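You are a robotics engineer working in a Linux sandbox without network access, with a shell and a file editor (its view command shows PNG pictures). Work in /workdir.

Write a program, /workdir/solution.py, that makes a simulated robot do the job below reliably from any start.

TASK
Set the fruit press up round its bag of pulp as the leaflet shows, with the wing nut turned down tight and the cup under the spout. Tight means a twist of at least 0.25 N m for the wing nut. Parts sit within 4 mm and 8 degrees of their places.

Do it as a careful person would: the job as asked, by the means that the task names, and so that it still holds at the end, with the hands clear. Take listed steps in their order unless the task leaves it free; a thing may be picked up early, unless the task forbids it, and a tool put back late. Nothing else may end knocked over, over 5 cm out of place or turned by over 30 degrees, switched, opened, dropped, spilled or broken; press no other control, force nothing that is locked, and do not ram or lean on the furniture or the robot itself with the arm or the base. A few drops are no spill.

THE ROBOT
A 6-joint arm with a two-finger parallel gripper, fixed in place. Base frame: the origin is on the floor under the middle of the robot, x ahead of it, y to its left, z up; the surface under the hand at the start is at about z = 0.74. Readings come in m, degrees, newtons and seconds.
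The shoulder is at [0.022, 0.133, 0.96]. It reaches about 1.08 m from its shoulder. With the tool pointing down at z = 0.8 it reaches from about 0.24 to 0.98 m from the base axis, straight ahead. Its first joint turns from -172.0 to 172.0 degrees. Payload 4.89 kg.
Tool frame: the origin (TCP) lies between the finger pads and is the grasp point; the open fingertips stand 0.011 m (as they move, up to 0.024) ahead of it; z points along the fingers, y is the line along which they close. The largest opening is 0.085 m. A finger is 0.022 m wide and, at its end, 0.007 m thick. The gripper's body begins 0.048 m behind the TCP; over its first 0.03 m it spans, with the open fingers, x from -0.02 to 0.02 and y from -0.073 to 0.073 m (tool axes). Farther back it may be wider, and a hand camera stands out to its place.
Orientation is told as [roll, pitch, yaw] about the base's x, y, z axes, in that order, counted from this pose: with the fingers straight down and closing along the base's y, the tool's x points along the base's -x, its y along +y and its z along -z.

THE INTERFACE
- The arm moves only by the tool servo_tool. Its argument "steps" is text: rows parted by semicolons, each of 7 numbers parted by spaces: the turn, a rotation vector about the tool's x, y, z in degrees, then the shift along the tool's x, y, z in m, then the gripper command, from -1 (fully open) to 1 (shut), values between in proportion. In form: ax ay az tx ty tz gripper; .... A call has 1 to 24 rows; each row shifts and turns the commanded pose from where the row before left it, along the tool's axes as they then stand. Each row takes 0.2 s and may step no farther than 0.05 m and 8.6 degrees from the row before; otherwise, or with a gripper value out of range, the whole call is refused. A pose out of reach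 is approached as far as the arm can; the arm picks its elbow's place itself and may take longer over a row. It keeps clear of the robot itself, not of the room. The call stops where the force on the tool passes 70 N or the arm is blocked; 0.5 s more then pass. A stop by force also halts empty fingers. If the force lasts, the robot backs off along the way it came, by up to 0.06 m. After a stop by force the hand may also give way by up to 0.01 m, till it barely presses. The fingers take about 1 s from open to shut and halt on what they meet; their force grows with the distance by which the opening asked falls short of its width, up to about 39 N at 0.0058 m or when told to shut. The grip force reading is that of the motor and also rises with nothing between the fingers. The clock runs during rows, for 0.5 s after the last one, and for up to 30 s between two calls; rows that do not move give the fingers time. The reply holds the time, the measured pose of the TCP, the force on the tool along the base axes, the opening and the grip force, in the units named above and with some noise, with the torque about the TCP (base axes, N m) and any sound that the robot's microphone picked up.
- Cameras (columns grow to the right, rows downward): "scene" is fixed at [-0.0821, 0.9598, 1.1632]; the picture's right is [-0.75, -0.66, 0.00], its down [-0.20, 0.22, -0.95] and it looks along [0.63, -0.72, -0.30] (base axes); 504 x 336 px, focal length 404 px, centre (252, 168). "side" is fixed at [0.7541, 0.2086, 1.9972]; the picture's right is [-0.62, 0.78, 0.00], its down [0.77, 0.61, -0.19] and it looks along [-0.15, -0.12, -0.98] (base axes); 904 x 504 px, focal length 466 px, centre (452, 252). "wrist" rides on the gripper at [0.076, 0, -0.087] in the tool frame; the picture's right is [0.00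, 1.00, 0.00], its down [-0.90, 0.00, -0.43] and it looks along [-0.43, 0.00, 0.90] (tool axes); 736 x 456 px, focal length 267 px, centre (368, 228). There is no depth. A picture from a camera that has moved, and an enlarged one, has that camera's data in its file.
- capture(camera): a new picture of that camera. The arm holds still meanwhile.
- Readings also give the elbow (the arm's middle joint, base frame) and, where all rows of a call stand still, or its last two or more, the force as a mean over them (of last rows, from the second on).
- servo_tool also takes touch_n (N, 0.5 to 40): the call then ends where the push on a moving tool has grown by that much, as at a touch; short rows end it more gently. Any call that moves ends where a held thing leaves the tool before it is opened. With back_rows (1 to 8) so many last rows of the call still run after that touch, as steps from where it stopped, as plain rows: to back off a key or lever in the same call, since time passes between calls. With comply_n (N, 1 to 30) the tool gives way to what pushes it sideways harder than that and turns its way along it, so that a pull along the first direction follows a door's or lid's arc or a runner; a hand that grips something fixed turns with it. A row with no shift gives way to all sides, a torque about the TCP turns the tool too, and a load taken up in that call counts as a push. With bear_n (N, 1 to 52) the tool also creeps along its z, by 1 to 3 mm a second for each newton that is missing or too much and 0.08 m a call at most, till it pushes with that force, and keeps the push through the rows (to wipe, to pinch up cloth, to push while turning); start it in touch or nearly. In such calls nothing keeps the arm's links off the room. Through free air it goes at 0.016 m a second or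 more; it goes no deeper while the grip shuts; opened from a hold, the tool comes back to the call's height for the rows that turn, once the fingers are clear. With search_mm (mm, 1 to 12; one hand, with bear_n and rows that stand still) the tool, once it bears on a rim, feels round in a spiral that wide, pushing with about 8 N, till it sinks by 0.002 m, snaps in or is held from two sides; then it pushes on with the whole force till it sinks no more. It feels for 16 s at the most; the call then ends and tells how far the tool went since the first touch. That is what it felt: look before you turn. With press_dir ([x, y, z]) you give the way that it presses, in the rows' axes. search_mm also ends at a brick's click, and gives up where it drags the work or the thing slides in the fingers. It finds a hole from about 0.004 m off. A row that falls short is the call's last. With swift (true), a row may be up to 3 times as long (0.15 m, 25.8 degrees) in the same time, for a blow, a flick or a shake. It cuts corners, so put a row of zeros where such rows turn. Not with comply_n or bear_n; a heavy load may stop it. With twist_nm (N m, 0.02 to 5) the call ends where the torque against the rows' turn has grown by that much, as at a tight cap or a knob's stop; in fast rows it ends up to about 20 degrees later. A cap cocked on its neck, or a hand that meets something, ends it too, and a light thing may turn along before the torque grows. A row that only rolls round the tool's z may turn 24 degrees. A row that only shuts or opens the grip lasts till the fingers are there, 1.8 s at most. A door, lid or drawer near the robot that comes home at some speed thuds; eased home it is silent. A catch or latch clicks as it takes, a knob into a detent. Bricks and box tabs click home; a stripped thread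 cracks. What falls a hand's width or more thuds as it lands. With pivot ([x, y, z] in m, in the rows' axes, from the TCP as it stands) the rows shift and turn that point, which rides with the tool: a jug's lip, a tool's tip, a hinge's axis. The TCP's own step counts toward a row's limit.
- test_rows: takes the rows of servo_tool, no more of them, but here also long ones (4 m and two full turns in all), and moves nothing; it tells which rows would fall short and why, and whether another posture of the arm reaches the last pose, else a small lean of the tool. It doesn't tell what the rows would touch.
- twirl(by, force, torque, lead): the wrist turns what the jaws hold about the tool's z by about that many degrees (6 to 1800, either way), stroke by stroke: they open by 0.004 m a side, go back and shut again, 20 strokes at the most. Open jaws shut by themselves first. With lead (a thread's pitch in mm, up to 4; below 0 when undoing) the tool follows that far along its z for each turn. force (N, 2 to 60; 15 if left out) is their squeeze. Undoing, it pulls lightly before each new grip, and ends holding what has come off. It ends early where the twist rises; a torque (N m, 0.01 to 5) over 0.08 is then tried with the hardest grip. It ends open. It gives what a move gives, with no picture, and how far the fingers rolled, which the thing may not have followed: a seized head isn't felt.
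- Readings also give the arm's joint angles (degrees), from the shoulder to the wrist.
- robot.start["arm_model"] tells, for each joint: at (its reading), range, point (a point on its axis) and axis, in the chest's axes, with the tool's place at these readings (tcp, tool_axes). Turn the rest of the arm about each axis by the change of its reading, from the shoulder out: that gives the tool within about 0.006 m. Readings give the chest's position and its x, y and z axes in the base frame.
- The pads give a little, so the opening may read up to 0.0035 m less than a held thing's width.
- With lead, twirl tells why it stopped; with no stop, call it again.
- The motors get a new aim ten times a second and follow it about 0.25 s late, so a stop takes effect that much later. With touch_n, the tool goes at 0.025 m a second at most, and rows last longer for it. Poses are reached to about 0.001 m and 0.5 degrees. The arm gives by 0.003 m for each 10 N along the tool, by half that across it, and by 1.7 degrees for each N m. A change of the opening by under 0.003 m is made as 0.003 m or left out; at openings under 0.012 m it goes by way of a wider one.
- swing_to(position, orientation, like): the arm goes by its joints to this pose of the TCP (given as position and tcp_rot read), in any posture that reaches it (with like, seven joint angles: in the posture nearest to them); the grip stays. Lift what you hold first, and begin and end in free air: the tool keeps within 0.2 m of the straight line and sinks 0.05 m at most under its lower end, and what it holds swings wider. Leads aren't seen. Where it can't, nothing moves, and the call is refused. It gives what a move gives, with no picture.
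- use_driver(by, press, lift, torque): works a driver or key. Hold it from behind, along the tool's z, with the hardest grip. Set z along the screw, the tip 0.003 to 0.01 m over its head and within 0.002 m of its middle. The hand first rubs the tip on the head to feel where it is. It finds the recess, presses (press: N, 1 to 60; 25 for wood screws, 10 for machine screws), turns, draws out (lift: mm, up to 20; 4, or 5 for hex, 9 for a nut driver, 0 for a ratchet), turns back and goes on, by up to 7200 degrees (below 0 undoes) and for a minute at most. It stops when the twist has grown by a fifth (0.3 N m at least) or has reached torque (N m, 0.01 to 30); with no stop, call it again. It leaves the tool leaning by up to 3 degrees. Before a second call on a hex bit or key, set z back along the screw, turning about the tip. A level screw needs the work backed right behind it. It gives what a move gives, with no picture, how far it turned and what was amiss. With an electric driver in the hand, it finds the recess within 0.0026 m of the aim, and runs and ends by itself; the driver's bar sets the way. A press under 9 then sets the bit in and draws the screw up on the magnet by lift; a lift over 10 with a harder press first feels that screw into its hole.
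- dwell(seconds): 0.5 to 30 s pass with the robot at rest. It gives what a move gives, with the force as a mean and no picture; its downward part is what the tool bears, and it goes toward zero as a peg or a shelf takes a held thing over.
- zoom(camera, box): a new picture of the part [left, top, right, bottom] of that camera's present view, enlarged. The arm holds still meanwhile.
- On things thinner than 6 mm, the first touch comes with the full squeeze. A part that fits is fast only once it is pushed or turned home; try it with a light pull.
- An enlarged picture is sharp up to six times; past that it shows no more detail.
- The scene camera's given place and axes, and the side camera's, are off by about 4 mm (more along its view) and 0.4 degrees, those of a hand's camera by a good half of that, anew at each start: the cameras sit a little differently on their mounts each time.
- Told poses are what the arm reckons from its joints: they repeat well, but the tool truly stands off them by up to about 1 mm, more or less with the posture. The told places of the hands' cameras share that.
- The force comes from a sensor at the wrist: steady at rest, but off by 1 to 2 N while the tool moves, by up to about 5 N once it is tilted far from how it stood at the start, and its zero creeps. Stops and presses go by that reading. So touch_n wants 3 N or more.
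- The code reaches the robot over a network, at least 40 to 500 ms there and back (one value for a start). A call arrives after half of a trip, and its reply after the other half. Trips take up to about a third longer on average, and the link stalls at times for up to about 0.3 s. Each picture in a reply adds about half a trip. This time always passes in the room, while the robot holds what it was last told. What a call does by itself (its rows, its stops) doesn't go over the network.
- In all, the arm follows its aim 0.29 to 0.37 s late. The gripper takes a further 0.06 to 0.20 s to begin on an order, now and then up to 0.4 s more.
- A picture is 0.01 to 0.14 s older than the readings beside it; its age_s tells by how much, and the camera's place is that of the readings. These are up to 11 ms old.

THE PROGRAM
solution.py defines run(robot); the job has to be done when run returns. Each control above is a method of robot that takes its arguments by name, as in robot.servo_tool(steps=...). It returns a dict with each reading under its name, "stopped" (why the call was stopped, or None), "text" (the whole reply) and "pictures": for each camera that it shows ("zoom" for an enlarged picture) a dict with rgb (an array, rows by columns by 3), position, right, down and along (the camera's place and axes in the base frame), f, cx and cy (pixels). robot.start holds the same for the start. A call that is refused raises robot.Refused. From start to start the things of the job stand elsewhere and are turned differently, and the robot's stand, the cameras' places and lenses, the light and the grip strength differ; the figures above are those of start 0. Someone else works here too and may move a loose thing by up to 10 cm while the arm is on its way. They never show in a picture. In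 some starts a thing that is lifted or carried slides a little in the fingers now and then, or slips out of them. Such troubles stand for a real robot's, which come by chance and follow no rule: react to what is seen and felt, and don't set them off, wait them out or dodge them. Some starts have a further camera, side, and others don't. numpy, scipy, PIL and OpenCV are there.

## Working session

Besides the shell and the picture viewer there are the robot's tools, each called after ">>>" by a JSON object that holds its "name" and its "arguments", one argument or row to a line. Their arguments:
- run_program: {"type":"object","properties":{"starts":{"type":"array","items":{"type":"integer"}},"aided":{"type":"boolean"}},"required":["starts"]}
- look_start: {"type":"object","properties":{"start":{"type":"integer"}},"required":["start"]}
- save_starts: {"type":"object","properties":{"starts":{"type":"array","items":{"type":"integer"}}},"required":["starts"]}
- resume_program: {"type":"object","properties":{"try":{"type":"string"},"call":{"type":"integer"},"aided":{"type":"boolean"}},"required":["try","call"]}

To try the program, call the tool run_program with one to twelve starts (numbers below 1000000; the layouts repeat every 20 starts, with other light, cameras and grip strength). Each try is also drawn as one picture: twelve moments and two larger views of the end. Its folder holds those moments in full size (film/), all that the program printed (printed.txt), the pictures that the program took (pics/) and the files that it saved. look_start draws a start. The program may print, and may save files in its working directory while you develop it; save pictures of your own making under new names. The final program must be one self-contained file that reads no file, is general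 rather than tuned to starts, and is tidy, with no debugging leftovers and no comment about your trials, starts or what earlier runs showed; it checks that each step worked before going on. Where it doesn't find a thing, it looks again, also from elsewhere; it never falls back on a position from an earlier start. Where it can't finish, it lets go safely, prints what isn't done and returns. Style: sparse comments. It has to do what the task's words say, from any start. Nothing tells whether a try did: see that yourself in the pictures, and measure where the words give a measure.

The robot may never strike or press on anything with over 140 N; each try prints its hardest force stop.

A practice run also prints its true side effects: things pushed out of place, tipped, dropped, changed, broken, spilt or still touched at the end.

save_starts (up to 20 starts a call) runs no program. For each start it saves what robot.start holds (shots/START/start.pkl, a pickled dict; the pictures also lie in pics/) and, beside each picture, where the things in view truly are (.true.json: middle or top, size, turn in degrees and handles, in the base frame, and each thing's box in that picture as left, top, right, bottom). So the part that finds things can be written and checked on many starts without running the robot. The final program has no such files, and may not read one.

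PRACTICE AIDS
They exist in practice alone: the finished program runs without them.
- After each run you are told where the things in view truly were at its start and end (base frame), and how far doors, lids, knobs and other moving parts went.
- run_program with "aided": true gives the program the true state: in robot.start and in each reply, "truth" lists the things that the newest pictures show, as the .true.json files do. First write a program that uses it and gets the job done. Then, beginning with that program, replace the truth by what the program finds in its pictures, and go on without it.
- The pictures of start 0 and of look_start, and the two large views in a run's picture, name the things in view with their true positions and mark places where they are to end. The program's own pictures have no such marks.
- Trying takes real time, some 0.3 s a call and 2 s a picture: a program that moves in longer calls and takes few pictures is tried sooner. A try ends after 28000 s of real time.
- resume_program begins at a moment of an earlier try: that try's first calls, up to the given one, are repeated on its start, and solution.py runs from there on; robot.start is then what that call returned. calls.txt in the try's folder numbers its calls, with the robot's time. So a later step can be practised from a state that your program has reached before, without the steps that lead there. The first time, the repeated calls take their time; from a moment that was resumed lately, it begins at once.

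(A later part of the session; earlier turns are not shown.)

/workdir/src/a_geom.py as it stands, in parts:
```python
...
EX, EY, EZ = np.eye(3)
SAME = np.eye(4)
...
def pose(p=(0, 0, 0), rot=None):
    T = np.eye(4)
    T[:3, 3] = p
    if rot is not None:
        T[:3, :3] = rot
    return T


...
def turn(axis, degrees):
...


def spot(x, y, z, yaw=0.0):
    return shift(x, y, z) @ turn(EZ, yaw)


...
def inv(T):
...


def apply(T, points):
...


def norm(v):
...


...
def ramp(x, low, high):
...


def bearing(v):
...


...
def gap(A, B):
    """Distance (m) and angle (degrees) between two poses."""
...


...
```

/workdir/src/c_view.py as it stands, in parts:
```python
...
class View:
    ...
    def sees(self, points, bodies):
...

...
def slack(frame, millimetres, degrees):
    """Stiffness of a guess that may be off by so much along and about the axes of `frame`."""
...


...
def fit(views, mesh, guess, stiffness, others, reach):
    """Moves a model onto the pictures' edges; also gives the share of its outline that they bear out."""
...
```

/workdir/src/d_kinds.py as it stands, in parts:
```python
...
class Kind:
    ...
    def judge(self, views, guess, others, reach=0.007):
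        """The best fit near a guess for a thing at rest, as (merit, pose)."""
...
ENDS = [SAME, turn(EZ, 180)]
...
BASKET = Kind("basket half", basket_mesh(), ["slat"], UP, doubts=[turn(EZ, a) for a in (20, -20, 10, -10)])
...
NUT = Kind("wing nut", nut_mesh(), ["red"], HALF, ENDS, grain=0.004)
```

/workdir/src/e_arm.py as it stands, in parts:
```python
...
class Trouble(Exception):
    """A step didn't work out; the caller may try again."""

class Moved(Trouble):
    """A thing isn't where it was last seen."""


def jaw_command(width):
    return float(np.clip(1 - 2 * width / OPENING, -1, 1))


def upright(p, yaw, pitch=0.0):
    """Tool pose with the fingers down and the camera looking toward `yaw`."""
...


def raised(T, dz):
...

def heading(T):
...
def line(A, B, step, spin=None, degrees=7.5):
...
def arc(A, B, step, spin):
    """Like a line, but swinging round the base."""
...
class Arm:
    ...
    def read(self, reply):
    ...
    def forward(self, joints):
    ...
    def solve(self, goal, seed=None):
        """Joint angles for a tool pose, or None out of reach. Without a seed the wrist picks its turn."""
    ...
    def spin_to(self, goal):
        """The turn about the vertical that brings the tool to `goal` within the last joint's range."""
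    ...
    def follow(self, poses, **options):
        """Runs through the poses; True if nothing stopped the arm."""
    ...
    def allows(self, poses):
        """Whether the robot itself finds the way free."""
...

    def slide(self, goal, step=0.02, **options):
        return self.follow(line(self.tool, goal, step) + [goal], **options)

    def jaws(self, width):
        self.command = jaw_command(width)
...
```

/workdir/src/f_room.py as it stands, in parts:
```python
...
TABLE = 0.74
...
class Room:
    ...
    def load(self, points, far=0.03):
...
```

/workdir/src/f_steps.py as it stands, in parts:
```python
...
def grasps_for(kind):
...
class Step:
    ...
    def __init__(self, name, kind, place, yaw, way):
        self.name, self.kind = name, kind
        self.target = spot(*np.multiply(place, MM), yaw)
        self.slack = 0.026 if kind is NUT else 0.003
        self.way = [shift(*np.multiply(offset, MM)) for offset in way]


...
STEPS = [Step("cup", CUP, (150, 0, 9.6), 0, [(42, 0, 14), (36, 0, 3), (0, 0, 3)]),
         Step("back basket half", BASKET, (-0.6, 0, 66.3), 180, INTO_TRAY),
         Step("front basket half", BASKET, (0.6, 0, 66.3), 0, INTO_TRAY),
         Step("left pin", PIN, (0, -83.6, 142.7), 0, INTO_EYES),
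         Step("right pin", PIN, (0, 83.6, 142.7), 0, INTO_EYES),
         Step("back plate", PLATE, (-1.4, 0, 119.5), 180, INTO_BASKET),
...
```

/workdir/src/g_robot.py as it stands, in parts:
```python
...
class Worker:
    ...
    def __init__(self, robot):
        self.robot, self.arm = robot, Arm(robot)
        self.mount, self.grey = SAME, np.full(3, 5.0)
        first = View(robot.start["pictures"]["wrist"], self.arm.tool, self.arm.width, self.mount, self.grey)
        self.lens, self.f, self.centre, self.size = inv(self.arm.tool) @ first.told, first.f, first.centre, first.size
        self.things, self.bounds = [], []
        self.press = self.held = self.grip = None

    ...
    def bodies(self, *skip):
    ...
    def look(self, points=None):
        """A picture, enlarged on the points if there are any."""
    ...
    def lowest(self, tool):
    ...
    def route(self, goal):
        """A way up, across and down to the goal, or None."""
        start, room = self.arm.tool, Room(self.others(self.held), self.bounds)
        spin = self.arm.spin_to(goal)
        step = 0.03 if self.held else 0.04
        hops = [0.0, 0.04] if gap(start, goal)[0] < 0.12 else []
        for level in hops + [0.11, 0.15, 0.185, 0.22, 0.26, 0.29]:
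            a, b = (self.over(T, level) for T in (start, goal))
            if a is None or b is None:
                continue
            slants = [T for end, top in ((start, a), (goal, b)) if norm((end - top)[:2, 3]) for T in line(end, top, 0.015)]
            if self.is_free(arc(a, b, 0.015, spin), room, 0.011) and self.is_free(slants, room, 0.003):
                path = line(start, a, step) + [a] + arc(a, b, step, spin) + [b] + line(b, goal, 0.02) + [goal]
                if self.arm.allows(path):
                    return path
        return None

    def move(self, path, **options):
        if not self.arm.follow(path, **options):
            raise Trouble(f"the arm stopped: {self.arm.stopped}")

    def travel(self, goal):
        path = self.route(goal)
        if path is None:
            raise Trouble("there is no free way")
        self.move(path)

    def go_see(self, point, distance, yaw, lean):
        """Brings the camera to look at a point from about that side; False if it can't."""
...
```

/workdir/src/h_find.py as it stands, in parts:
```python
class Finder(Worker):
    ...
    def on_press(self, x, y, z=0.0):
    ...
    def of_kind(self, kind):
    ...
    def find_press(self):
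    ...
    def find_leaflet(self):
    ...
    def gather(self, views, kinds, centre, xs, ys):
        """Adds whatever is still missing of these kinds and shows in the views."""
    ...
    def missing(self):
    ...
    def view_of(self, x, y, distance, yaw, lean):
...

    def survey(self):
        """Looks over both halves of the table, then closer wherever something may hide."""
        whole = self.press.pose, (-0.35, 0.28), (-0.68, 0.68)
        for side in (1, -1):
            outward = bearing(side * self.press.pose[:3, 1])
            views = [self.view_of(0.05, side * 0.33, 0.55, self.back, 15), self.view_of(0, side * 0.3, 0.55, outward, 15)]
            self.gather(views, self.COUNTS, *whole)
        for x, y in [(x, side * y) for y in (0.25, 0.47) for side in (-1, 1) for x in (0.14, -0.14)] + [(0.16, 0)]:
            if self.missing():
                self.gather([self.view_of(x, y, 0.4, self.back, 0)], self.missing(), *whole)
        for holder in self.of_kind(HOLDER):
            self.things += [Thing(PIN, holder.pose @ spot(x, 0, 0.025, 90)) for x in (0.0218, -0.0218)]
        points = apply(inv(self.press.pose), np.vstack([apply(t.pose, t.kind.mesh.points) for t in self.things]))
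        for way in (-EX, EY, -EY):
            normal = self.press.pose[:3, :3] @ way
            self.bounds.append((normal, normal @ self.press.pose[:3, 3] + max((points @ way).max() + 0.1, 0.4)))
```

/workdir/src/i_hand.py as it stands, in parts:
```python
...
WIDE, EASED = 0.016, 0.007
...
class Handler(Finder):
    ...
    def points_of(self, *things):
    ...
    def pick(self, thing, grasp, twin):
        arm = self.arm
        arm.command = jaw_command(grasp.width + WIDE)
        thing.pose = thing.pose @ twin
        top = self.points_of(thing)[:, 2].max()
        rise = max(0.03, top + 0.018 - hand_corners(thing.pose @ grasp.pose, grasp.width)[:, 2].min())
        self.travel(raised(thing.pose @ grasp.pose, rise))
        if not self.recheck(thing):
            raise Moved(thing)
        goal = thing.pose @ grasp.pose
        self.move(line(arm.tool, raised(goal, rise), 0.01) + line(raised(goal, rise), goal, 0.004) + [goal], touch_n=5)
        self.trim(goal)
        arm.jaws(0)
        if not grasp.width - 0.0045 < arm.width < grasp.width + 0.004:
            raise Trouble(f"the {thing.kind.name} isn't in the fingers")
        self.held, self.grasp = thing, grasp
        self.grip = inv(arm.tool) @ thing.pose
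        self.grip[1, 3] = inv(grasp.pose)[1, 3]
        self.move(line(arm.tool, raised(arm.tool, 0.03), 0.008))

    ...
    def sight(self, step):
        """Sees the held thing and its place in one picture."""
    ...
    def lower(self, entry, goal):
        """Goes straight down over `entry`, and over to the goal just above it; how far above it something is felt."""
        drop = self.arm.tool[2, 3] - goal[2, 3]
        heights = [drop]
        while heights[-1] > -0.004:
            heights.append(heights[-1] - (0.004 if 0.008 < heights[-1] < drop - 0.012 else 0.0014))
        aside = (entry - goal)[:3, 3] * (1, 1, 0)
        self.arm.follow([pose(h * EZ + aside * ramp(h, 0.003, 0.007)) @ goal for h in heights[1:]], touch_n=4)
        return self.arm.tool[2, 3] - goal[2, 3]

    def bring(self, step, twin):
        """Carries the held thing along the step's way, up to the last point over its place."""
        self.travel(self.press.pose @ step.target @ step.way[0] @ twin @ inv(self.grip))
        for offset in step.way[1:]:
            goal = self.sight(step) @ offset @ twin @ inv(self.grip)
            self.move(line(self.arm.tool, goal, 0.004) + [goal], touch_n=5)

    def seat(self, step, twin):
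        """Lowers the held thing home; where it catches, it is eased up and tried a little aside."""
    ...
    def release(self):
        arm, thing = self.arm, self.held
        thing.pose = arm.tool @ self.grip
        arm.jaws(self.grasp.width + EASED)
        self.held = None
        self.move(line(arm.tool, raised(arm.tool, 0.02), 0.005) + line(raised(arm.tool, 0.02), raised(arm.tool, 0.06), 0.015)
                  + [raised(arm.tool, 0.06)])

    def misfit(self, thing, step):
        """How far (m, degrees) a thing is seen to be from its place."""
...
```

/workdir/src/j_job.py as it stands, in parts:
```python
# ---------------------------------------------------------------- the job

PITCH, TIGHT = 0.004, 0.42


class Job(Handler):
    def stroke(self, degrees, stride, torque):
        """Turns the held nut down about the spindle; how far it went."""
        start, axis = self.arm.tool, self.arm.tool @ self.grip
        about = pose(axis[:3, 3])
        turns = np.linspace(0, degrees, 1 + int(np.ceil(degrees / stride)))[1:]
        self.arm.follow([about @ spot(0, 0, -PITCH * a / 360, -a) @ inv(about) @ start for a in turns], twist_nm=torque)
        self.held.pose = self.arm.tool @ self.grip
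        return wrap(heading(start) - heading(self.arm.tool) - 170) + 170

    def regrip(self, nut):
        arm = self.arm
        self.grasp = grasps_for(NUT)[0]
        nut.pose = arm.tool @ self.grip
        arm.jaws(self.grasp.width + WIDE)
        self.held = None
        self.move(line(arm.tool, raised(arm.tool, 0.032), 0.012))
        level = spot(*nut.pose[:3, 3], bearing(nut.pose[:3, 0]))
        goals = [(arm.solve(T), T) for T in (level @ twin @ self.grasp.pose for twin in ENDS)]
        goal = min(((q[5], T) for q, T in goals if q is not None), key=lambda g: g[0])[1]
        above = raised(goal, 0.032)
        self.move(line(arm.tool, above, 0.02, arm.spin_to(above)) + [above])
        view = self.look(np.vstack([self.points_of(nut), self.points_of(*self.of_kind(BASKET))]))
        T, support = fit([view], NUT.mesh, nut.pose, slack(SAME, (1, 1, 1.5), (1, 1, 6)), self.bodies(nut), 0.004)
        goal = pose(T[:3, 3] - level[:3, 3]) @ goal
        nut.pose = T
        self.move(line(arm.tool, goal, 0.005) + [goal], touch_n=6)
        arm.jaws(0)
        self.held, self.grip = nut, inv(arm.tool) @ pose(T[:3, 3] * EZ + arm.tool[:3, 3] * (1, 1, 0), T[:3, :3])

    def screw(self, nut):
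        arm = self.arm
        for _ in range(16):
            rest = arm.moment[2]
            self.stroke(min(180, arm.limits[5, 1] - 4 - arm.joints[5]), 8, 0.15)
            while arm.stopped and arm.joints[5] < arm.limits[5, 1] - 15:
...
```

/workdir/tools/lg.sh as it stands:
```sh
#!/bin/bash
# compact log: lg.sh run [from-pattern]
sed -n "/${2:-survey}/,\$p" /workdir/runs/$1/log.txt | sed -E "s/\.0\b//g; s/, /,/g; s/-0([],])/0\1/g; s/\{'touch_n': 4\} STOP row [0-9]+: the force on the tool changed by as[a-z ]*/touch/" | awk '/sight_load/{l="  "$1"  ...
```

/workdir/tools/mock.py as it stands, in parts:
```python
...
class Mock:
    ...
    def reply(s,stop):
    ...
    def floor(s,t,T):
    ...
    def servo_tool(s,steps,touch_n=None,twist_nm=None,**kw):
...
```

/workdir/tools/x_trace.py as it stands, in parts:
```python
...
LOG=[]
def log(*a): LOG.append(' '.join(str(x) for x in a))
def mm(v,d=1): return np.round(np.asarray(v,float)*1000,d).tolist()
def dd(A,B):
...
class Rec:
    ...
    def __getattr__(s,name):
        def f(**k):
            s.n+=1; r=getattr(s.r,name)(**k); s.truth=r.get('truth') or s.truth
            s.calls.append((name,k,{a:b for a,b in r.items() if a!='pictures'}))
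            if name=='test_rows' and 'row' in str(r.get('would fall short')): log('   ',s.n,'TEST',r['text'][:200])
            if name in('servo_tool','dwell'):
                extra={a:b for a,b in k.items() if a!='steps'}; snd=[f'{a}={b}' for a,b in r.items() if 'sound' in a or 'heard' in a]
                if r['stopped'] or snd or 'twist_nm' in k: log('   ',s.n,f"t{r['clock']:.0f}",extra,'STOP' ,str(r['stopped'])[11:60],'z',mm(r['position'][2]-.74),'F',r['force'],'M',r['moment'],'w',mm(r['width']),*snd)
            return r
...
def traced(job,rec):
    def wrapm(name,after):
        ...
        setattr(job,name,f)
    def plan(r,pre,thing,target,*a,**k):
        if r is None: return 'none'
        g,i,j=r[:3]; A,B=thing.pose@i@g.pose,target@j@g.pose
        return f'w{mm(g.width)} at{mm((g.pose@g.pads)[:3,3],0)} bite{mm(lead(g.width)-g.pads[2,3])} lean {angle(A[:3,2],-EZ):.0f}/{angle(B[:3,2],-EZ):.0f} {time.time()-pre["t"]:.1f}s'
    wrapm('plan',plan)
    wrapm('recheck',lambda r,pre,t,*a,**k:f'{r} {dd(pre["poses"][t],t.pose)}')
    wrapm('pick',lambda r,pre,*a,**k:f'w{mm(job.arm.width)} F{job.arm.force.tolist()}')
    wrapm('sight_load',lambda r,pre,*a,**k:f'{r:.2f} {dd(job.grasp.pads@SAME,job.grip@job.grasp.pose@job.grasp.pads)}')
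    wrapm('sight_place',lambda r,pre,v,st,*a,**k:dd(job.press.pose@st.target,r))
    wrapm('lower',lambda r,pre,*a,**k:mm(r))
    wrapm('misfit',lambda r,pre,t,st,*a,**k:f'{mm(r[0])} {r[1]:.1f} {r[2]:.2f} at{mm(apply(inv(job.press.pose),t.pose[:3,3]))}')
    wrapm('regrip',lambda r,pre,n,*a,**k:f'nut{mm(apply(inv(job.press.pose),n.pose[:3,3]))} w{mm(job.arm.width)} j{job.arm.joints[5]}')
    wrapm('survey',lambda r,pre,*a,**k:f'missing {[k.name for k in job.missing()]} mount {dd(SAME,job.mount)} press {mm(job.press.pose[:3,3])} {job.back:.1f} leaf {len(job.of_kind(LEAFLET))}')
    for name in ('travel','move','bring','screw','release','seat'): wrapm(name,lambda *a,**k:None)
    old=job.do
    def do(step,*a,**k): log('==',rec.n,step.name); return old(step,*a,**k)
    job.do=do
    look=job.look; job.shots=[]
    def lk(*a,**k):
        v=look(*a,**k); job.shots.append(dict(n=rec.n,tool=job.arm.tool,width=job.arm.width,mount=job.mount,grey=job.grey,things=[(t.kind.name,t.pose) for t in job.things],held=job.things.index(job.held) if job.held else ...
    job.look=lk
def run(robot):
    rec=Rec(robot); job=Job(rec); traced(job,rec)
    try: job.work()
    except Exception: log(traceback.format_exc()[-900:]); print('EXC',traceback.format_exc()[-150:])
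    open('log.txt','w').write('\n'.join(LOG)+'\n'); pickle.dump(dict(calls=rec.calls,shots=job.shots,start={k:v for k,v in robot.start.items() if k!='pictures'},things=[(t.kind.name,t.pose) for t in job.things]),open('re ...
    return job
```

```bash
cd /workdir && cat > solution.py <<'E'
def run(robot):
    def go(steps, **k):
        r = robot.servo_tool(steps=steps, **k)
        return r
    g = 1 - 2 * 0.06 / 0.0853
    r = go(f"0 0 0 0 0 0 {g}")
    print('open', r['tcp_rot'], r['moment'], r['width'])
    r = go("; ".join([f"0 0 7.5 0 0 0 {g}"] * 6), twist_nm=0.15)
    print('free', r['tcp_rot'], r['moment'], r['stopped'])
    for k in range(26):
        r = go("; ".join([f"0 0 1 0 0 0 {g}"] * 3 + [f"0 0 0 0 0 0 {g}"] * 3))
        print(r['tcp_rot'][2], r['moment'], r['force'], r['width'], [l for l in r['text'].split('\n') if 'sound' in l or 'hear' in l or 'stop' in l])
        if r['moment'][2] < -1.0:
            break
    r = go("; ".join([f"0 0 -5 0 0 0 {g}"] * 4))
    print('back', r['tcp_rot'], r['moment'])
    go("; ".join([f"0 0 0 0 0 -0.02 {g}"] * 4))
E
```

```text
(no output)
```

>>> {"name": "resume_program", "arguments": {
  "try": "011_start0",
  "call": 373,
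  "aided": true
}}

```text
start 0: the program ran to its end; ended at 779 s after 30 calls; force stops 0; side effects: none; picture: runs/012_start0/film.png
truly, at the start (base frame, m): basket half middle [0.672, 0.354, 0.784], turned -5.0 degrees; locking pin middle [0.457, -0.119, 0.769], turned -99.0 degrees; half moon plate middle [0.67, -0.09, 0.753], turned 86.0 degrees; basket half middle [0.45, 0.302, 0.784], turned 93.0 degrees; locking pin middle [0.464, -0.076, 0.769], turned -99.0 degrees; half moon plate middle [0.56, -0.114, 0.753], turned -87.0 degrees; press block middle [0.593, -0.422, 0.75], turned -148.0 degrees; press block middle [0.567, -0.36, 0.75], turned -175.0 degrees; press block middle [0.483, -0.221, 0.75], turned 8.0 degrees; press block middle [0.707, -0.239, 0.75], turned -146.0 degrees; pressure disc middle [0.754, 0.546, 0.749], turned -73.0 degrees; thrust washer middle [0.612, -0.222, 0.744], turned -156.0 degrees; enamel cup middle [0.489, 0.529, 0.761], turned -62.0 degrees; wing nut middle [0.5, 0.631, 0.753], turned -27.0 degrees
truly, at the end (base frame, m): basket half middle [0.67, 0.1, 0.85], turned -90.0 degrees; locking pin middle [0.63, 0.017, 0.886], turned -90.0 degrees; half moon plate middle [0.662, 0.1, 0.873], turned -90.0 degrees; basket half middle [0.591, 0.1, 0.85], turned 90.0 degrees; locking pin middle [0.63, 0.184, 0.886], turned -90.0 degrees; half moon plate middle [0.598, 0.101, 0.873], turned 90.0 degrees; press block middle [0.605, 0.099, 0.916], turned -90.0 degrees; press block middle [0.654, 0.099, 0.916], turned -90.0 degrees; press block middle [0.63, 0.074, 0.896], turned 1.0 degrees; press block middle [0.63, 0.124, 0.896], turned 180.0 degrees; pressure disc middle [0.63, 0.099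, 0.935], turned -117.0 degrees; thrust washer middle [0.629, 0.1, 0.948], turned -148.0 degrees; enamel cup middle [0.481, 0.1, 0.771], turned -87.0 degrees; wing nut middle [0.63, 0.1, 0.966], turned -72.0 degrees; pin holder middle [0.46, -0.097, 0.752], turned -99.0 degrees
open [-0.1, -0.1, -19.0] [0.04, -0.05, 0.02] 0.0603
free [-0.2, -0.2, -64.0] [0.08, -0.06, 0.02] None
-67.0 [0.07, -0.06, 0.01] [-0.4, -0.5, -0.5] 0.0603 []
-70.0 [0.01, -0.05, 0.01] [-0.3, -0.1, -0.6] 0.0603 []
-73.0 [0.07, -0.07, 0.02] [-0.5, -0.4, -0.3] 0.0603 []
-76.0 [0.13, -0.08, 0.02] [-0.7, -0.8, -0.4] 0.0603 []
-78.8 [0.09, -0.02, 0.21] [-0.2, -0.8, -0.5] 0.0609 []
-81.5 [0.09, -0.08, 0.24] [-0.5, -0.9, -0.5] 0.0609 []
-84.6 [0.07, 0.02, 0.3] [0.0, -0.7, -0.5] 0.0609 []
-87.3 [0.11, -0.01, 0.36] [-0.1, -0.9, -0.8] 0.0609 []
-90.4 [0.07, 0.0, 0.43] [-0.1, -0.9, -0.9] 0.0612 []
-93.1 [0.06, 0.0, 0.49] [-0.1, -0.7, -0.2] 0.0612 []
-96.1 [0.08, 0.01, 0.61] [0.0, -1.0, -0.2] 0.0612 []
-100.0 [0.12, -0.05, 0.01] [-0.4, -0.8, -0.4] 0.0597 []
-102.3 [0.14, 0.0, 0.39] [-0.2, -1.2, -0.8] 0.0603 []
-104.7 [0.11, -0.02, 0.8] [-0.2, -1.3, -0.8] 0.0609 []
-107.5 [0.1, -0.04, 0.91] [-0.4, -1.4, -0.7] 0.0612 []
-110.4 [0.09, -0.05, 1.03] [-0.4, -1.4, -0.6] 0.0612 []
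-112.9 [0.08, 0.0, 1.13] [-0.2, -1.2, -0.7] 0.0612 []
-115.8 [0.09, -0.04, 1.36] [-1.0, -0.8, -0.1] 0.0612 []
-120.6 [0.11, -0.01, 0.54] [-0.5, -0.8, 0.5] 0.0635 ['stopped in row 6: the held thing left the tool; the commanded pose is now the measured one']
-121.5 [0.15, -0.03, -0.01] [-0.2, -1.0, -1.0] 0.0632 []
-122.7 [0.12, -0.02, 0.88] [-0.7, -0.6, 1.7] 0.0629 ['stopped in row 1: the held thing left the tool; the commanded pose is now the measured one']
-124.9 [0.03, -0.06, 1.16] [-0.8, -0.3, 0.7] 0.0679 ['stopped in row 4: the held thing left the tool; the commanded pose is now the measured one']
-125.1 [0.16, 0.02, 1.45] [-0.1, -1.6, 2.1] 0.0629 []
-127.8 [0.35, 0.17, 1.79] [0.6, -2.2, 2.2] 0.0623 []
-130.5 [-0.05, -0.07, 1.79] [1.6, -2.1, -0.8] 0.0623 []
-133.4 [-0.09, -0.1, 2.06] [-1.2, -1.0, 0.0] 0.0621 []
back [-0.2, -0.2, -117.9] [0.03, 0.0, 0.02]
```

```bash
cd /workdir && cat tools/mock.py tools/runmock.py tools/brief.sh; cat src/a_geom.py | sed -n 1,75p
```

```text
# kinematic stand-in for the robot with a flat renderer: catches plain mistakes and tests planning offline
COL=dict(red=(150,35,35),brown=(125,87,62),slat=(160,115,76),pale=(190,149,98),brass=(170,135,45),pulp=(195,175,125),black=(45,45,45),blue=(110,115,150),white=(190,190,190),steel=(215,215,220),paper=(190,190,188),print=(110,70,50))
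class Mock:
    class Refused(Exception): pass
    def __init__(s,k):
        lay=pickle.load(open('/workdir/tools/layouts.pkl','rb'))[k%20]; st=pickle.load(open(f'/workdir/shots/{k}/start.pkl','rb'))
        by={x.name:x for x in KINDS.values()}; s.P=lay['press']
        s.things=[Thing(PRESS,s.P),Thing(LEAFLET,s.P@spot(-.23,.36,0,-10))]+[Thing(by[n],T) for n,T in lay['parts']]
        s.start=st; s.arm=Arm(s); s.tool=s.arm.forward(s.arm.joints)[0]; s.q=s.arm.joints; s.w=.0853; s.held=None; s.t=0; s.calls=0; s.pics=0; s.hook=None; s.worst=(1,'')
        s.lens=pose((0.076,0,-0.087),(turn(EY,-25.5)@turn(EZ,90))[:3,:3]); s.nut=0
        s.start={**st,**s.reply(None),'pictures':{'wrist':s.shot()}}
    def reply(s,stop):
        j=np.zeros(7); j[s.arm.used]=s.q
        return {'position':s.tool[:3,3].copy(),'tcp_rot':Rotation.from_matrix((s.tool@DOWN)[:3,:3]).as_euler('xyz',degrees=True),'width':s.w,'force':[0,0,0],'moment':[0,0,0],'joint angles':j,'stopped':stop,'clock':s.t,'grip_force':0,'text':''}
    def shot(s,box=(0,0,736,456)):
        s.pics+=1; C=s.tool@s.lens; z=min(736/(box[2]-box[0]),456/(box[3]-box[1])); W,H=int((box[2]-box[0])*z),int((box[3]-box[1])*z); f=266.6*z; c=(np.array([368,228])-box[:2])*z
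        im=np.full((H,W,3),150,np.float32); zb=np.zeros((H,W),np.float32)
        for m,T in [t.body for t in s.things]+[(hand_mesh(s.w),s.tool)]:
            Q=apply(inv(C)@T,m.points)[m.faces]; ok=(np.linalg.det(Q)<-1e-13)&(Q[:,:,2].min(1)>.005); Q=Q[ok]
            px=f*Q[:,:,:2]/Q[:,:,2:]+c-.5; lo=np.clip(np.ceil(px.min(1)),0,[W,H]).astype(int); hi=np.clip(np.floor(px.max(1))+1,0,[W,H]).astype(int)
            sh=0.72+0.28*(m.normals[ok]@T[:3,:3].T)@unit(np.array([.3,.4,1])); M=np.linalg.inv(Q); mat=m.material[ok]
            for i in np.flatnonzero((hi>lo).all(1)):
                x=((np.arange(lo[i,0],hi[i,0])+.5-c[0])/f)[None,:,None]; y=((np.arange(lo[i,1],hi[i,1])+.5-c[1])/f)[:,None,None]
                b=x*M[i,0]+y*M[i,1]+M[i,2]; d=b.sum(2); sl=np.s_[lo[i,1]:hi[i,1],lo[i,0]:hi[i,0]]; k=(b.min(2)>=0)&(d>zb[sl])
                zb[sl][k]=d[k]; im[sl][k]=np.array(COL[mat[i]])*sh[i]
        return dict(rgb=im.astype(np.uint8),position=C[:3,3],right=C[:3,0],down=C[:3,1],along=C[:3,2],f=f,cx=c[0],cy=c[1])
    def capture(s,camera): return {'pictures':{'wrist':s.shot()},'stopped':None}
    def zoom(s,camera,box): return {'pictures':{'zoom':s.shot(np.array(box))},'stopped':None}
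    def test_rows(s,steps): return {'would fall short':'none','stopped':None}
    def floor(s,t,T):
        z=apply(T,t.kind.mesh.points)[:,2].min()-.74
        for st in globals().get('STEPS',[]):
            G=s.P@st.target
            if st.kind is t.kind and norm((apply(T,t.kind.mesh.middle)-apply(G,t.kind.mesh.middle))[:2])<.005:
                return apply(T,t.kind.mesh.middle)[2]-apply(G,t.kind.mesh.middle)[2]-(max(0,.018-s.nut/360*.004) if t.kind is NUT else 0)
        return z
    def servo_tool(s,steps,touch_n=None,twist_nm=None,**kw):
        s.calls+=1; R=np.array([[float(x) for x in r.split()] for r in steps.split(';')]); s.t+=.5
        if len(R)>24 or norm(R[:,3:6]).max()>.05 or any(norm(r[:3])>(24 if norm(r[:2])<1e-3 else 8.6) for r in R): raise s.Refused(str(R))
        for r in R:
            s.t+=.2; T=s.tool@twist(np.r_[r[3:6],np.radians(r[:3])]); q=s.arm.solve(T,s.q)
            if q is None: return s.reply('falls short')
            stop=None
            if s.held:
                if s.held.kind is NUT and s.floor(s.held,T@s.grip)<.004 and T[2,3]>.9:
                    s.nut+=r[2]
                    if s.nut>4.5*360 and r[2]>0 and twist_nm: s.tool,s.q=T,q; s.held.pose=T@s.grip; return {**s.reply('twist'),'moment':[0,0,.45]}
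                under=-s.floor(s.held,T@s.grip)
                if under>0 and T[2,3]<s.tool[2,3]: T=raised(T,under); stop='touch' if touch_n else None
                s.held.pose=T@s.grip
            s.tool,s.q=T,q; want=(1-r[6])/2*.0853
            if s.held and want>s.w+.001: s.held=None
            if not s.held:
                if want<s.w-.001:
                    for t in s.things[2:]:
                        p=apply(inv(T)@t.pose,t.kind.cloud); p=p[(abs(p[:,0])<.011)&(abs(p[:,1])<s.w/2)&(abs(p[:,2]-lead(want)+.019)<.019)]
                        if len(p)>2 and np.ptp(p[:,1])>want:
                            want=np.ptp(p[:,1]); s.held=t; s.grip=shift(y=-(p[:,1].max()+p[:,1].min())/2)@inv(T)@t.pose; t.pose=T@s.grip; break
                s.w=want
            for t in s.things:
                if t is not s.held and norm(t.middle-T[:3,3])<.45:
                    g=hand_gap(apply(inv(T)@t.pose,t.kind.cloud),s.w,.002)
                    if g<s.worst[0]: s.worst=(round(g,4),t.kind.name,s.calls)
            if s.hook: stop=s.hook(s) or stop
            if stop: return s.reply(stop)
        return s.reply(None)
    def dwell(s,seconds): return s.reply(None)
exec(open('/workdir/tools/dev.py').read()); exec(open('/workdir/tools/mock.py').read()); exec(compile(open('/workdir/tools/x_trace.py').read(),'x_trace','exec'))
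for k in map(int,sys.argv[1:]):
    os.makedirs(f'/tmp/mock{k}',exist_ok=True); os.chdir(f'/tmp/mock{k}'); LOG.clear(); t0=time.time(); m=Mock(k); job=run(m)
    print(k,f'done {sum(bool(t.step) for t in job.things)} t{m.t:.0f} calls{m.calls} pics{m.pics} real{time.time()-t0:.0f}',m.worst,flush=True)
#!/bin/bash
grep -e == -e plan -e '!' -e survey -e Error -e TEST $1 | cut -c1-130 | sed -E 's/^ *[0-9]+ //; s/\.0\b//g' | paste -sd' ' | sed 's/== /\n/g' | tr -s ' '
"""Sets the fruit press up as its leaflet shows.

Parts are found by colour and outline in the hand camera's pictures and measured by fitting
the edges of small 3D models: on the table, in the fingers and again in their places.
"""
from functools import cached_property, lru_cache

import cv2
import numpy as np
from scipy.linalg import block_diag
from scipy.spatial import cKDTree
from scipy.spatial.transform import Rotation

MM = 0.001
EX, EY, EZ = np.eye(3)
SAME = np.eye(4)


# ---------------------------------------------------------------- poses

def pose(p=(0, 0, 0), rot=None):
    T = np.eye(4)
    T[:3, 3] = p
    if rot is not None:
        T[:3, :3] = rot
    return T


def shift(x=0.0, y=0.0, z=0.0):
    return pose((x, y, z))


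def turn(axis, degrees):
    return pose(rot=Rotation.from_rotvec(np.radians(degrees) * np.asarray(axis, float)).as_matrix())


def spot(x, y, z, yaw=0.0):
    return shift(x, y, z) @ turn(EZ, yaw)


def twist(v):
    return pose(v[:3], Rotation.from_rotvec(v[3:]).as_matrix())


def untwist(T):
    return np.r_[T[:3, 3], Rotation.from_matrix(T[:3, :3]).as_rotvec()]


def inv(T):
    return pose(-T[:3, :3].T @ T[:3, 3], T[:3, :3].T)


def apply(T, points):
    return np.asarray(points, float) @ T[:3, :3].T + T[:3, 3]


def norm(v):
    return np.linalg.norm(v, axis=-1)


def unit(v):
    return v / np.maximum(norm(v), 1e-12)[..., None]


def wrap(degrees, period=360.0):
    return (degrees + period / 2) % period - period / 2


def ramp(x, low, high):
    return np.clip((x - low) / (high - low), 0, 1)


def bearing(v):
    return np.degrees(np.arctan2(v[1], v[0]))
```

```bash
cd /workdir && cp -r src /tmp/src_ctx2 && python3 - <<'E'
import re
def sub(f,a,b,n=1):
    s=open(f).read(); assert a in s,(f,a); open(f,'w').write(s.replace(a,b,n))
sub('src/e_arm.py','''class Moved(Trouble):
    """A thing isn't where it was last seen."""


''','')
sub('src/e_arm.py','''    def slide(self, goal, step=0.02, **options):
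        return self.follow(line(self.tool, goal, step) + [goal], **options)

''','')
sub('src/f_steps.py','0.026 if kind is NUT','0.017 if kind is NUT')
sub('src/g_robot.py','''        hops = [0.0, 0.04] if gap(start, goal)[0] < 0.12 else []
        for level in hops + [0.11, 0.15, 0.185, 0.22, 0.26, 0.29]:''','''        for level in (0.11, 0.15, 0.185, 0.22, 0.26, 0.29):''')
sub('src/g_robot.py','''                path = line(start, a, step) + [a] + arc(a, b, step, spin) + [b] + line(b, goal, 0.02) + [goal]
                if self.arm.allows(path):
                    return path
        return None

    def move(self, path, **options):
        if not self.arm.follow(path, **options):
            raise Trouble(f"the arm stopped: {self.arm.stopped}")

    def travel(self, goal):
        path = self.route(goal)
        if path is None:
            raise Trouble("there is no free way")
        self.move(path)
''','''                across, down = line(start, a, step) + [a] + arc(a, b, step, spin) + [b], line(b, goal, 0.02) + [goal]
                if self.arm.allows(across + down):
                    return across, down
        return None

    def holding(self):
        return bool(self.held) and abs(self.arm.width - self.grasp.width) < 0.005

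    def move(self, path, **options):
        if not self.arm.follow(path, **options):
            raise Trouble(f"the arm {self.arm.stopped}")
        if self.held and not self.holding():
            raise Trouble(f"the {self.held.kind.name} left the fingers")

    def travel(self, goal, route=None):
        route = route or self.route(goal)
        if route is None:
            raise Trouble("there is no free way")
        across, down = route
        self.trail = []
        if self.lowest(goal) > TABLE + 0.1 and not self.held:
            self.move(across + down)
        else:
            self.move(across)
            self.move(down, touch_n=8)
''')
sub('src/g_robot.py','''                path = self.route(goal)
                if path:
                    self.move(path)''','''                route = self.route(goal)
                if route:
                    self.travel(goal, route)''')
sub('src/g_robot.py','''        self.things, self.bounds = [], []
        self.press = self.held = self.grip = None''','''        self.things, self.bounds, self.trail = [], [], []
        self.press = self.held = self.grasp = self.grip = None''')

s=open('src/h_find.py').read()
s=s.replace('''    def survey(self):''','''    def review(self, views):
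        """Forgets the loose things that the views ought to show but don't, and looks for them."""
        for thing in [t for t in self.things if t.kind in self.COUNTS and not t.step]:
            points = apply(thing.pose, thing.kind.skin)
            if max(view.sees(points, self.bodies(thing)).mean() for view in views) > 0.6:
                if thing.kind.judge(views, thing.pose, self.bodies(thing), 0.004)[0] < 0.35:
                    self.things.remove(thing)
        self.gather(views, self.missing(), self.press.pose, (-0.45, 0.35), (-0.75, 0.75))

    def look_round(self, point):
        x, y, _ = apply(inv(self.press.pose), point)
        for distance, turned in ((0.4, 0), (0.55, 70), (0.55, -70)):
            self.review([self.view_of(x, y, distance, self.back + turned, 10)])
            if not self.missing():
                return

    def survey(self):''')
open('src/h_find.py','w').write(s)

sub('src/i_hand.py','raise Moved(thing)','''raise Trouble(f"the {thing.kind.name} has moved")''')
sub('src/i_hand.py','''            goal = self.sight(step) @ offset @ twin @ inv(self.grip)
''','''            self.trail.append(self.arm.tool)
            goal = self.sight(step) @ offset @ twin @ inv(self.grip)
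''')
sub('src/i_hand.py','''        arm = self.arm
        for x, y in [(0, 0), (0, 0),''','''        arm = self.arm
        self.trail.append(arm.tool)
        for x, y in [(0, 0), (0, 0),''')
sub('src/i_hand.py','''        self.held = None
        self.move(line(arm.tool, raised(arm.tool, 0.02)''','''        self.held, self.trail = None, []
        self.move(line(arm.tool, raised(arm.tool, 0.02)''')
sub('src/i_hand.py','''        self.arm.follow([pose(h * EZ + aside * ramp(h, 0.003, 0.007)) @ goal for h in heights[1:]], touch_n=4)
''','''        self.arm.follow([pose(h * EZ + aside * ramp(h, 0.003, 0.007)) @ goal for h in heights[1:]], touch_n=4)
        if not self.holding():
            raise Trouble(f"the {self.held.kind.name} left the fingers")
''')
open('src/j_job.py','w').write('''# ---------------------------------------------------------------- the job

PITCH, TIGHT = 0.002, 0.65


class Job(Handler):
    def turn_nut(self, axis, degrees, stride, sink, torque):
        """Turns the hand down about the spindle as far as the wrist allows; True unless the twist stops it."""
        start, joints, path = self.arm.tool, self.arm.joints, []
        for a in np.arange(stride, degrees + 0.1, stride):
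            T = pose(axis) @ spot(0, 0, -sink * a / 360, -a) @ pose(-axis) @ start
            joints = self.arm.solve(T, joints)
            if joints is None:
                break
            path.append(T)
        return not path or self.arm.follow(path + [path[-1]] * 2, twist_nm=torque)

    def straddle(self, nut, width):
        """Lifts the open fingers off the nut, winds the wrist back and lowers them beside the hub."""
        arm, self.grasp = self.arm, grasps_for(NUT)[0]
        self.held = None
        arm.jaws(max(width, arm.width + EASED))
        self.move(line(arm.tool, raised(arm.tool, 0.032), 0.012))
        level = spot(*nut.pose[:3, 3], bearing(nut.pose[:3, 0]))
        goals = [(arm.solve(T), T) for T in (level @ twin @ self.grasp.pose for twin in ENDS)]
        goal = min(((q[5], T) for q, T in goals if q is not None), key=lambda g: g[0])[1]
        above = raised(goal, 0.032)
        arm.command = jaw_command(width)
        self.move(line(arm.tool, above, 0.02, arm.spin_to(above)) + [above])
        view = self.look(self.points_of(nut, *self.of_kind(BASKET)))
        seen, _ = fit([view], NUT.mesh, nut.pose, slack(SAME, (1, 1, 1.5), (1, 1, 6)), self.bodies(nut), 0.004)
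        goal = pose(seen[:3, 3] - level[:3, 3]) @ goal
        self.move(line(arm.tool, goal, 0.005) + [goal], touch_n=6)
        nut.pose = spot(*arm.tool[:2, 3], seen[2, 3], bearing(seen[:3, 0]))

    def run_down(self, nut):
        """Turns the nut by its hub, half a turn at a time, till it bears on the washer."""
        arm = self.arm
        for _ in range(24):
            free = self.turn_nut(nut.pose[:3, 3], 180, 7.5, 1.5 * PITCH, 0.15)
            nut.pose = arm.tool @ self.grip
            if not free:
                return
            self.straddle(nut, self.grasp.width + WIDE)
            arm.jaws(0)
            self.held, self.grip = nut, inv(arm.tool) @ nut.pose
        raise Trouble("the wing nut doesn't run down")

    def tighten(self, nut):
        """The pads would slip on the hub, so the open fingers push the wings."""
        arm = self.arm
        for _ in range(8):
            self.straddle(nut, 0.06)
            rest, start = arm.moment[2], arm.tool
            while arm.joints[5] < arm.limits[5, 1] - 8:
                self.turn_nut(nut.pose[:3, 3], 6, 2, 0, 2 * TIGHT)
                pushed = (heading(start) - heading(arm.tool)) % 360 - WING_PLAY
                if arm.moment[2] - rest > TIGHT:
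                    self.move([arm.tool @ turn(EZ, -a) for a in (5, 10, 15)])
                    break
            nut.pose = nut.pose @ turn(EZ, -max(pushed, 0))
            if arm.joints[5] < arm.limits[5, 1] - 8:
                return
        raise Trouble("the wing nut doesn't come tight")

    def recover(self, thing):
        """Backs out, puts down what is still held and looks the table over again."""
        arm = self.arm
        arm.follow([arm.tool] * 3)
        point = arm.tool[:3, 3] if self.held else thing.middle
        if self.held and not self.holding():
            self.things.remove(self.held)
            self.held = None
        for T in self.trail[::-1]:
            arm.follow(line(arm.tool, T, 0.005), touch_n=12)
        if self.held:
            point = apply(self.taken, thing.kind.mesh.middle)
            goal = self.taken @ inv(self.grip)
            self.travel(raised(goal, 0.03))
            self.lower(goal, goal)
            self.release()
        arm.jaws(max(arm.width + EASED, 0.03))
        self.look_round(point)

    def do(self, step):
        target = self.press.pose @ step.target
        for _ in range(4):
            loose = [t for t in self.of_kind(step.kind) if not t.step]
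            if not loose:
                raise Trouble(f"the {step.name} wasn't found")
            thing = min(loose, key=lambda t: norm(t.middle - target[:3, 3]))
            try:
                plan = self.plan(thing, target, step.way)
                if plan is None:
                    raise Trouble(f"the {thing.kind.name} can't be gripped")
                grasp, taken, twin = plan
                self.pick(thing, grasp, taken)
                self.bring(step, twin)
                self.seat(step, twin)
                if step.kind is NUT:
                    self.run_down(thing)
                    self.tighten(thing)
                self.release()
                self.misfit(thing, step)
                thing.step = step
                return
            except Trouble:
                self.recover(thing)
        raise Trouble(f"the {step.name} isn't in place")

    def work(self):
        self.find_press()
        self.find_leaflet()
        self.survey()
        for step in STEPS:
            self.do(step)
        self.go_see(self.on_press(0.03, 0, 0.1), 0.4, self.back, 12)
        self.look()


def run(robot):
    Job(robot).work()
'''.replace('PITCH, TIGHT = 0.002, 0.65','PITCH, TIGHT, WING_PLAY = 0.002, 0.65, 60'))
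sub('src/i_hand.py','''        self.held, self.grasp = thing, grasp
''','''        self.held, self.grasp, self.taken = thing, grasp, thing.pose
''')
sub('src/i_hand.py','''        thing.pose = arm.tool @ self.grip
        arm.jaws(self.grasp.width + EASED)
''','''        if thing:
            thing.pose = arm.tool @ self.grip
            arm.jaws(self.grasp.width + EASED)
''')
# mock: nut
sub('tools/mock.py','max(0,.018-s.nut/360*.004)','max(0,.0134-s.nut/360*.004)')
sub('tools/mock.py',"if s.nut>4.5*360 and r[2]>0 and twist_nm: s.tool,s.q=T,q; s.held.pose=T@s.grip; return {**s.reply('twist'),'moment':[0,0,.45]}","if s.nut>3.4*360 and r[2]>0 and twist_nm: s.tool,s.q=T,q; s.held.pose=T@s.grip; return s.reply('twist')")
sub('tools/mock.py',"s.floor(s.held,T@s.grip)<.004","s.floor(s.held,T@s.grip)<.014")
sub('tools/mock.py',"            if s.hook:","            if twist_nm and not s.held: s.crank=getattr(s,'crank',0)+r[2]\n            if s.hook:")
sub('tools/mock.py',"'moment':[0,0,0]","'moment':[0,0,max(0,getattr(s,'crank',0)-60)*.02]")
# tracer
s=open('tools/x_trace.py').read()
s=s.replace("if r['stopped'] or snd or 'twist_nm' in k:","if (r['stopped'] and 'force on the tool changed' not in r['stopped']) or snd:")
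s=s.replace("wrapm('regrip'","wrapm('tighten',lambda r,pre,n,*a,**k:f'M{max(c[2][\"moment\"][2] for c in rec.calls[-4:])}')\n    wrapm('review',lambda r,pre,*a,**k:f'gone {[t.kind.name for t in pre[\"poses\"] if t not in job.things]} new {[(t.kind.name,mm(t.middle,0)) for t in job.things if t not in pre[\"poses\"]]} missing {[k.name for k in job.missing()]}')\n    wrapm('straddle'")
s=s.replace("""f'{r:.2f} {dd(job.grasp.pads@SAME,job.grip@job.grasp.pose@job.grasp.pads)}')""","""f'{r:.2f} {dd(job.grasp.pads@SAME,job.grip@job.grasp.pose@job.grasp.pads)} {off(job.held)}')""")
s=s.replace("    def plan(r,pre","""    def off(t):
        c=[x for x in rec.truth or [] if t.kind.name in x['name']]
        if not c: return ''
        x=min(c,key=lambda x:norm(x['centre']-t.middle)); return f'T{mm(x["centre"]-t.middle,0)}tilt{x["tilt"]}'.replace(' ','')
    def plan(r,pre""")
s=s.replace("for name in ('travel','move','bring','screw','release','seat')","for name in ('travel','move','bring','run_down','release','seat','pick','lower')")
s=s.replace("except Exception: log(traceback.format_exc()[-900:]); print('EXC',traceback.format_exc()[-150:])","except Exception: log(traceback.format_exc()[-900:]); print('EXC',traceback.format_exc()[-100:])\n    print('troubles:',sum(' ! ' in l for l in LOG))")
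open('tools/x_trace.py','w').write(s)
E
sed -i 's/l="  "$1" L"$3$4;/l="  "$1" L"$3$4$5;/' tools/lg.sh
python3 tools/build.py tools/x_trace.py; (python3 tools/runmock.py 0 12 > /tmp/m0.txt 2>&1 &  python3 tools/runmock.py 9 5 > /tmp/m1.txt 2>&1; wait); cat /tmp/m0.txt /tmp/m1.txt
```

```text
troubles: 0
0 done 14 t551 calls254 pics76 real55 (np.float64(-0.0035), 'wing nut', 247)
EXC n do
    raise Trouble(f"the {step.name} isn't in place")
Trouble: the pressure disc isn't in place

troubles: 4
12 done 11 t347 calls158 pics59 real113 (np.float64(0.0017), 'half moon plate', 94)
troubles: 0
9 done 14 t553 calls254 pics76 real55 (np.float64(-0.0035), 'wing nut', 250)
troubles: 0
5 done 14 t554 calls256 pics75 real54 (np.float64(-0.0035), 'wing nut', 252)
```

```bash
cd /workdir && tail -22 /tmp/mock12/log.txt | cut -c1-170; cat > /tmp/d12.py <<'E'
exec(open('/workdir/tools/dev.py').read()); exec(open('/workdir/tools/mock.py').read())
L=pickle.load(open('/workdir/tools/layouts.pkl','rb'))
for k in range(20):
    lay=L[k]; P=lay['press']
    r=[(round(float(norm(T[:2,3])),2),n) for n,T in lay['parts']]
    print(k,np.round(P[:2,3],2),round(bearing(P[:3,0])),min(r),sorted(r)[-2:])
E
python3 /tmp/d12.py
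```

```text
  231 plan w34.0 at[0.0, 0.0, 12.0] bite0.0 lean 25/25 17.7s
  ! 231 travel Trouble there is no free way
  236 review gone [] new [] missing []
  236 plan w34.0 at[0.0, 0.0, 12.0] bite0.0 lean 25/25 15.7s
  ! 236 travel Trouble there is no free way
  241 review gone [] new [] missing []
  241 plan w34.0 at[0.0, 0.0, 12.0] bite0.0 lean 25/25 16.3s
  ! 241 travel Trouble there is no free way
  246 review gone [] new [] missing []
  246 plan w34.0 at[0.0, 0.0, 12.0] bite0.0 lean 25/25 16.2s
  ! 246 travel Trouble there is no free way
  251 review gone [] new [] missing []
Traceback (most recent call last):
  File "x_trace", line 62, in run
  File "/workdir/src/j_job.py", line 116, in work
    self.do(step)
    ~~~~~~~^^^^^^
  File "x_trace", line 54, in do
  File "/workdir/src/j_job.py", line 109, in do
    raise Trouble(f"the {step.name} isn't in place")
Trouble: the pressure disc isn't in place

0 [0.63 0.1 ] -180 (0.47, 'locking pin') [(0.81, 'wing nut'), (0.93, 'pressure disc')]
1 [0.62 0.06] 179 (0.49, 'locking pin') [(0.82, 'thrust washer'), (0.85, 'cup')]
2 [0.73 0.07] 180 (0.56, 'locking pin') [(0.91, 'thrust washer'), (0.98, 'basket half')]
3 [0.78 0.  ] -179 (0.63, 'locking pin') [(0.89, 'cup'), (0.94, 'press block')]
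4 [0.73 0.15] -180 (0.51, 'thrust washer') [(0.86, 'pressure disc'), (0.96, 'basket half')]
5 [ 0.37 -0.51] 135 (0.43, 'wing nut') [(0.84, 'press block'), (0.87, 'basket half')]
6 [0.63 0.05] 180 (0.46, 'locking pin') [(0.76, 'pressure disc'), (0.78, 'press block')]
7 [0.66 0.14] -178 (0.51, 'locking pin') [(0.81, 'cup'), (0.94, 'basket half')]
8 [0.73 0.1 ] 180 (0.55, 'locking pin') [(0.86, 'basket half'), (0.95, 'pressure disc')]
9 [0.48 0.15] 180 (0.29, 'locking pin') [(0.74, 'pressure disc'), (0.79, 'basket half')]
10 [0.68 0.05] -179 (0.53, 'locking pin') [(0.88, 'pressure disc'), (0.96, 'basket half')]
11 [0.73 0.05] -180 (0.51, 'thrust washer') [(0.87, 'press block'), (0.91, 'press block')]
12 [0.78 0.1 ] 180 (0.61, 'locking pin') [(0.97, 'basket half'), (1.05, 'pressure disc')]
13 [ 0.45 -0.44] 135 (0.49, 'locking pin') [(0.8, 'press block'), (0.82, 'basket half')]
14 [0.74 0.11] -180 (0.54, 'locking pin') [(0.95, 'cup'), (0.98, 'basket half')]
15 [ 0.44 -0.59] 135 (0.5, 'wing nut') [(0.92, 'basket half'), (0.95, 'press block')]
16 [ 0.68 -0.14] 179 (0.5, 'wing nut') [(0.89, 'press block'), (0.97, 'press block')]
17 [0.64 0.05] -180 (0.49, 'wing nut') [(0.83, 'press block'), (0.87, 'pressure disc')]
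18 [0.38 0.59] -135 (0.5, 'locking pin') [(0.87, 'cup'), (0.92, 'basket half')]
19 [0.68 0.05] 180 (0.53, 'locking pin') [(0.84, 'press block'), (0.88, 'press block')]
```

```bash
cd /workdir && cat > /tmp/d12.py <<'E'
exec(open('/workdir/tools/dev.py').read()); exec(open('/workdir/tools/mock.py').read())
for k in (0,12,5):
    st=pickle.load(open(f'/workdir/shots/{k}/start.pkl','rb'))
    class R: start=st
    a=Arm(R); T,p,ax=a.forward(a.home); print(np.round(p,3).tolist(), np.round(apply(inv(T),p[4:]),3).tolist(), a.limits.tolist())
sh=p[0]*(1,1,0)+p[1]*EZ
for lean in (0,15,30,45):
  for z in (0.76,0.88,1.0):
    for x in np.arange(1.2,0.7,-0.004):
        G=upright((x,0,z),0,-lean); 
        if G[0,2]<-1e-6: G=upright((x,0,z),0,lean)
        q=a.solve(G)
        if q is not None: print(lean,z,round(x,3),round(q[2]),round(float(norm(G[:3,3]-0.26*G[:3,2]-sh)),3),end=' | '); break
  print()
E
python3 /tmp/d12.py
```

```text
[[0.06, 0.0, 0.96], [0.022, 0.133, 0.96], [-0.009, -0.012, 1.38], [0.366, 0.096, 1.422], [0.33, 0.218, 1.422], [0.426, 0.246, 1.322]] [[0.096, -0.028, -0.242], [-0.0, 0.0, -0.142]] [[-165.0, 165.0], [-90.0, 107.0], [14.0, 152.0], [-61.0, 268.0], [-165.0, 165.0], [-172.0, 172.0]]
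[[0.06, -0.0, 0.96], [0.16, 0.096, 0.96], [0.065, 0.005, 1.385], [0.335, -0.277, 1.42], [0.427, -0.189, 1.42], [0.496, -0.261, 1.32]] [[0.069, 0.072, -0.242], [0.0, -0.0, -0.142]] [[-165.0, 165.0], [-90.0, 107.0], [14.0, 152.0], [-61.0, 268.0], [-165.0, 165.0], [-172.0, 172.0]]
[[0.06, -0.0, 0.96], [0.194, 0.032, 0.96], [0.077, -0.041, 1.383], [0.168, -0.421, 1.405], [0.291, -0.392, 1.405], [0.314, -0.489, 1.304]] [[0.023, 0.097, -0.242], [0.0, -0.0, -0.142]] [[-165.0, 165.0], [-90.0, 107.0], [14.0, 152.0], [-61.0, 268.0], [-165.0, 165.0], [-172.0, 172.0]]
0 0.76 0.976 18 0.918 | 0 0.88 0.964 15 0.922 | 0 1.0 0.928 17 0.919 | 
15 0.76 1.04 14 0.914 | 15 0.88 1.028 16 0.917 | 15 1.0 1.0 16 0.92 | 
30 0.76 1.084 18 0.895 | 30 0.88 1.084 15 0.906 | 30 1.0 1.064 14 0.914 | 
45 0.76 1.116 15 0.873 | 45 0.88 1.12 17 0.882 | 45 1.0 1.108 17 0.893 | 
```

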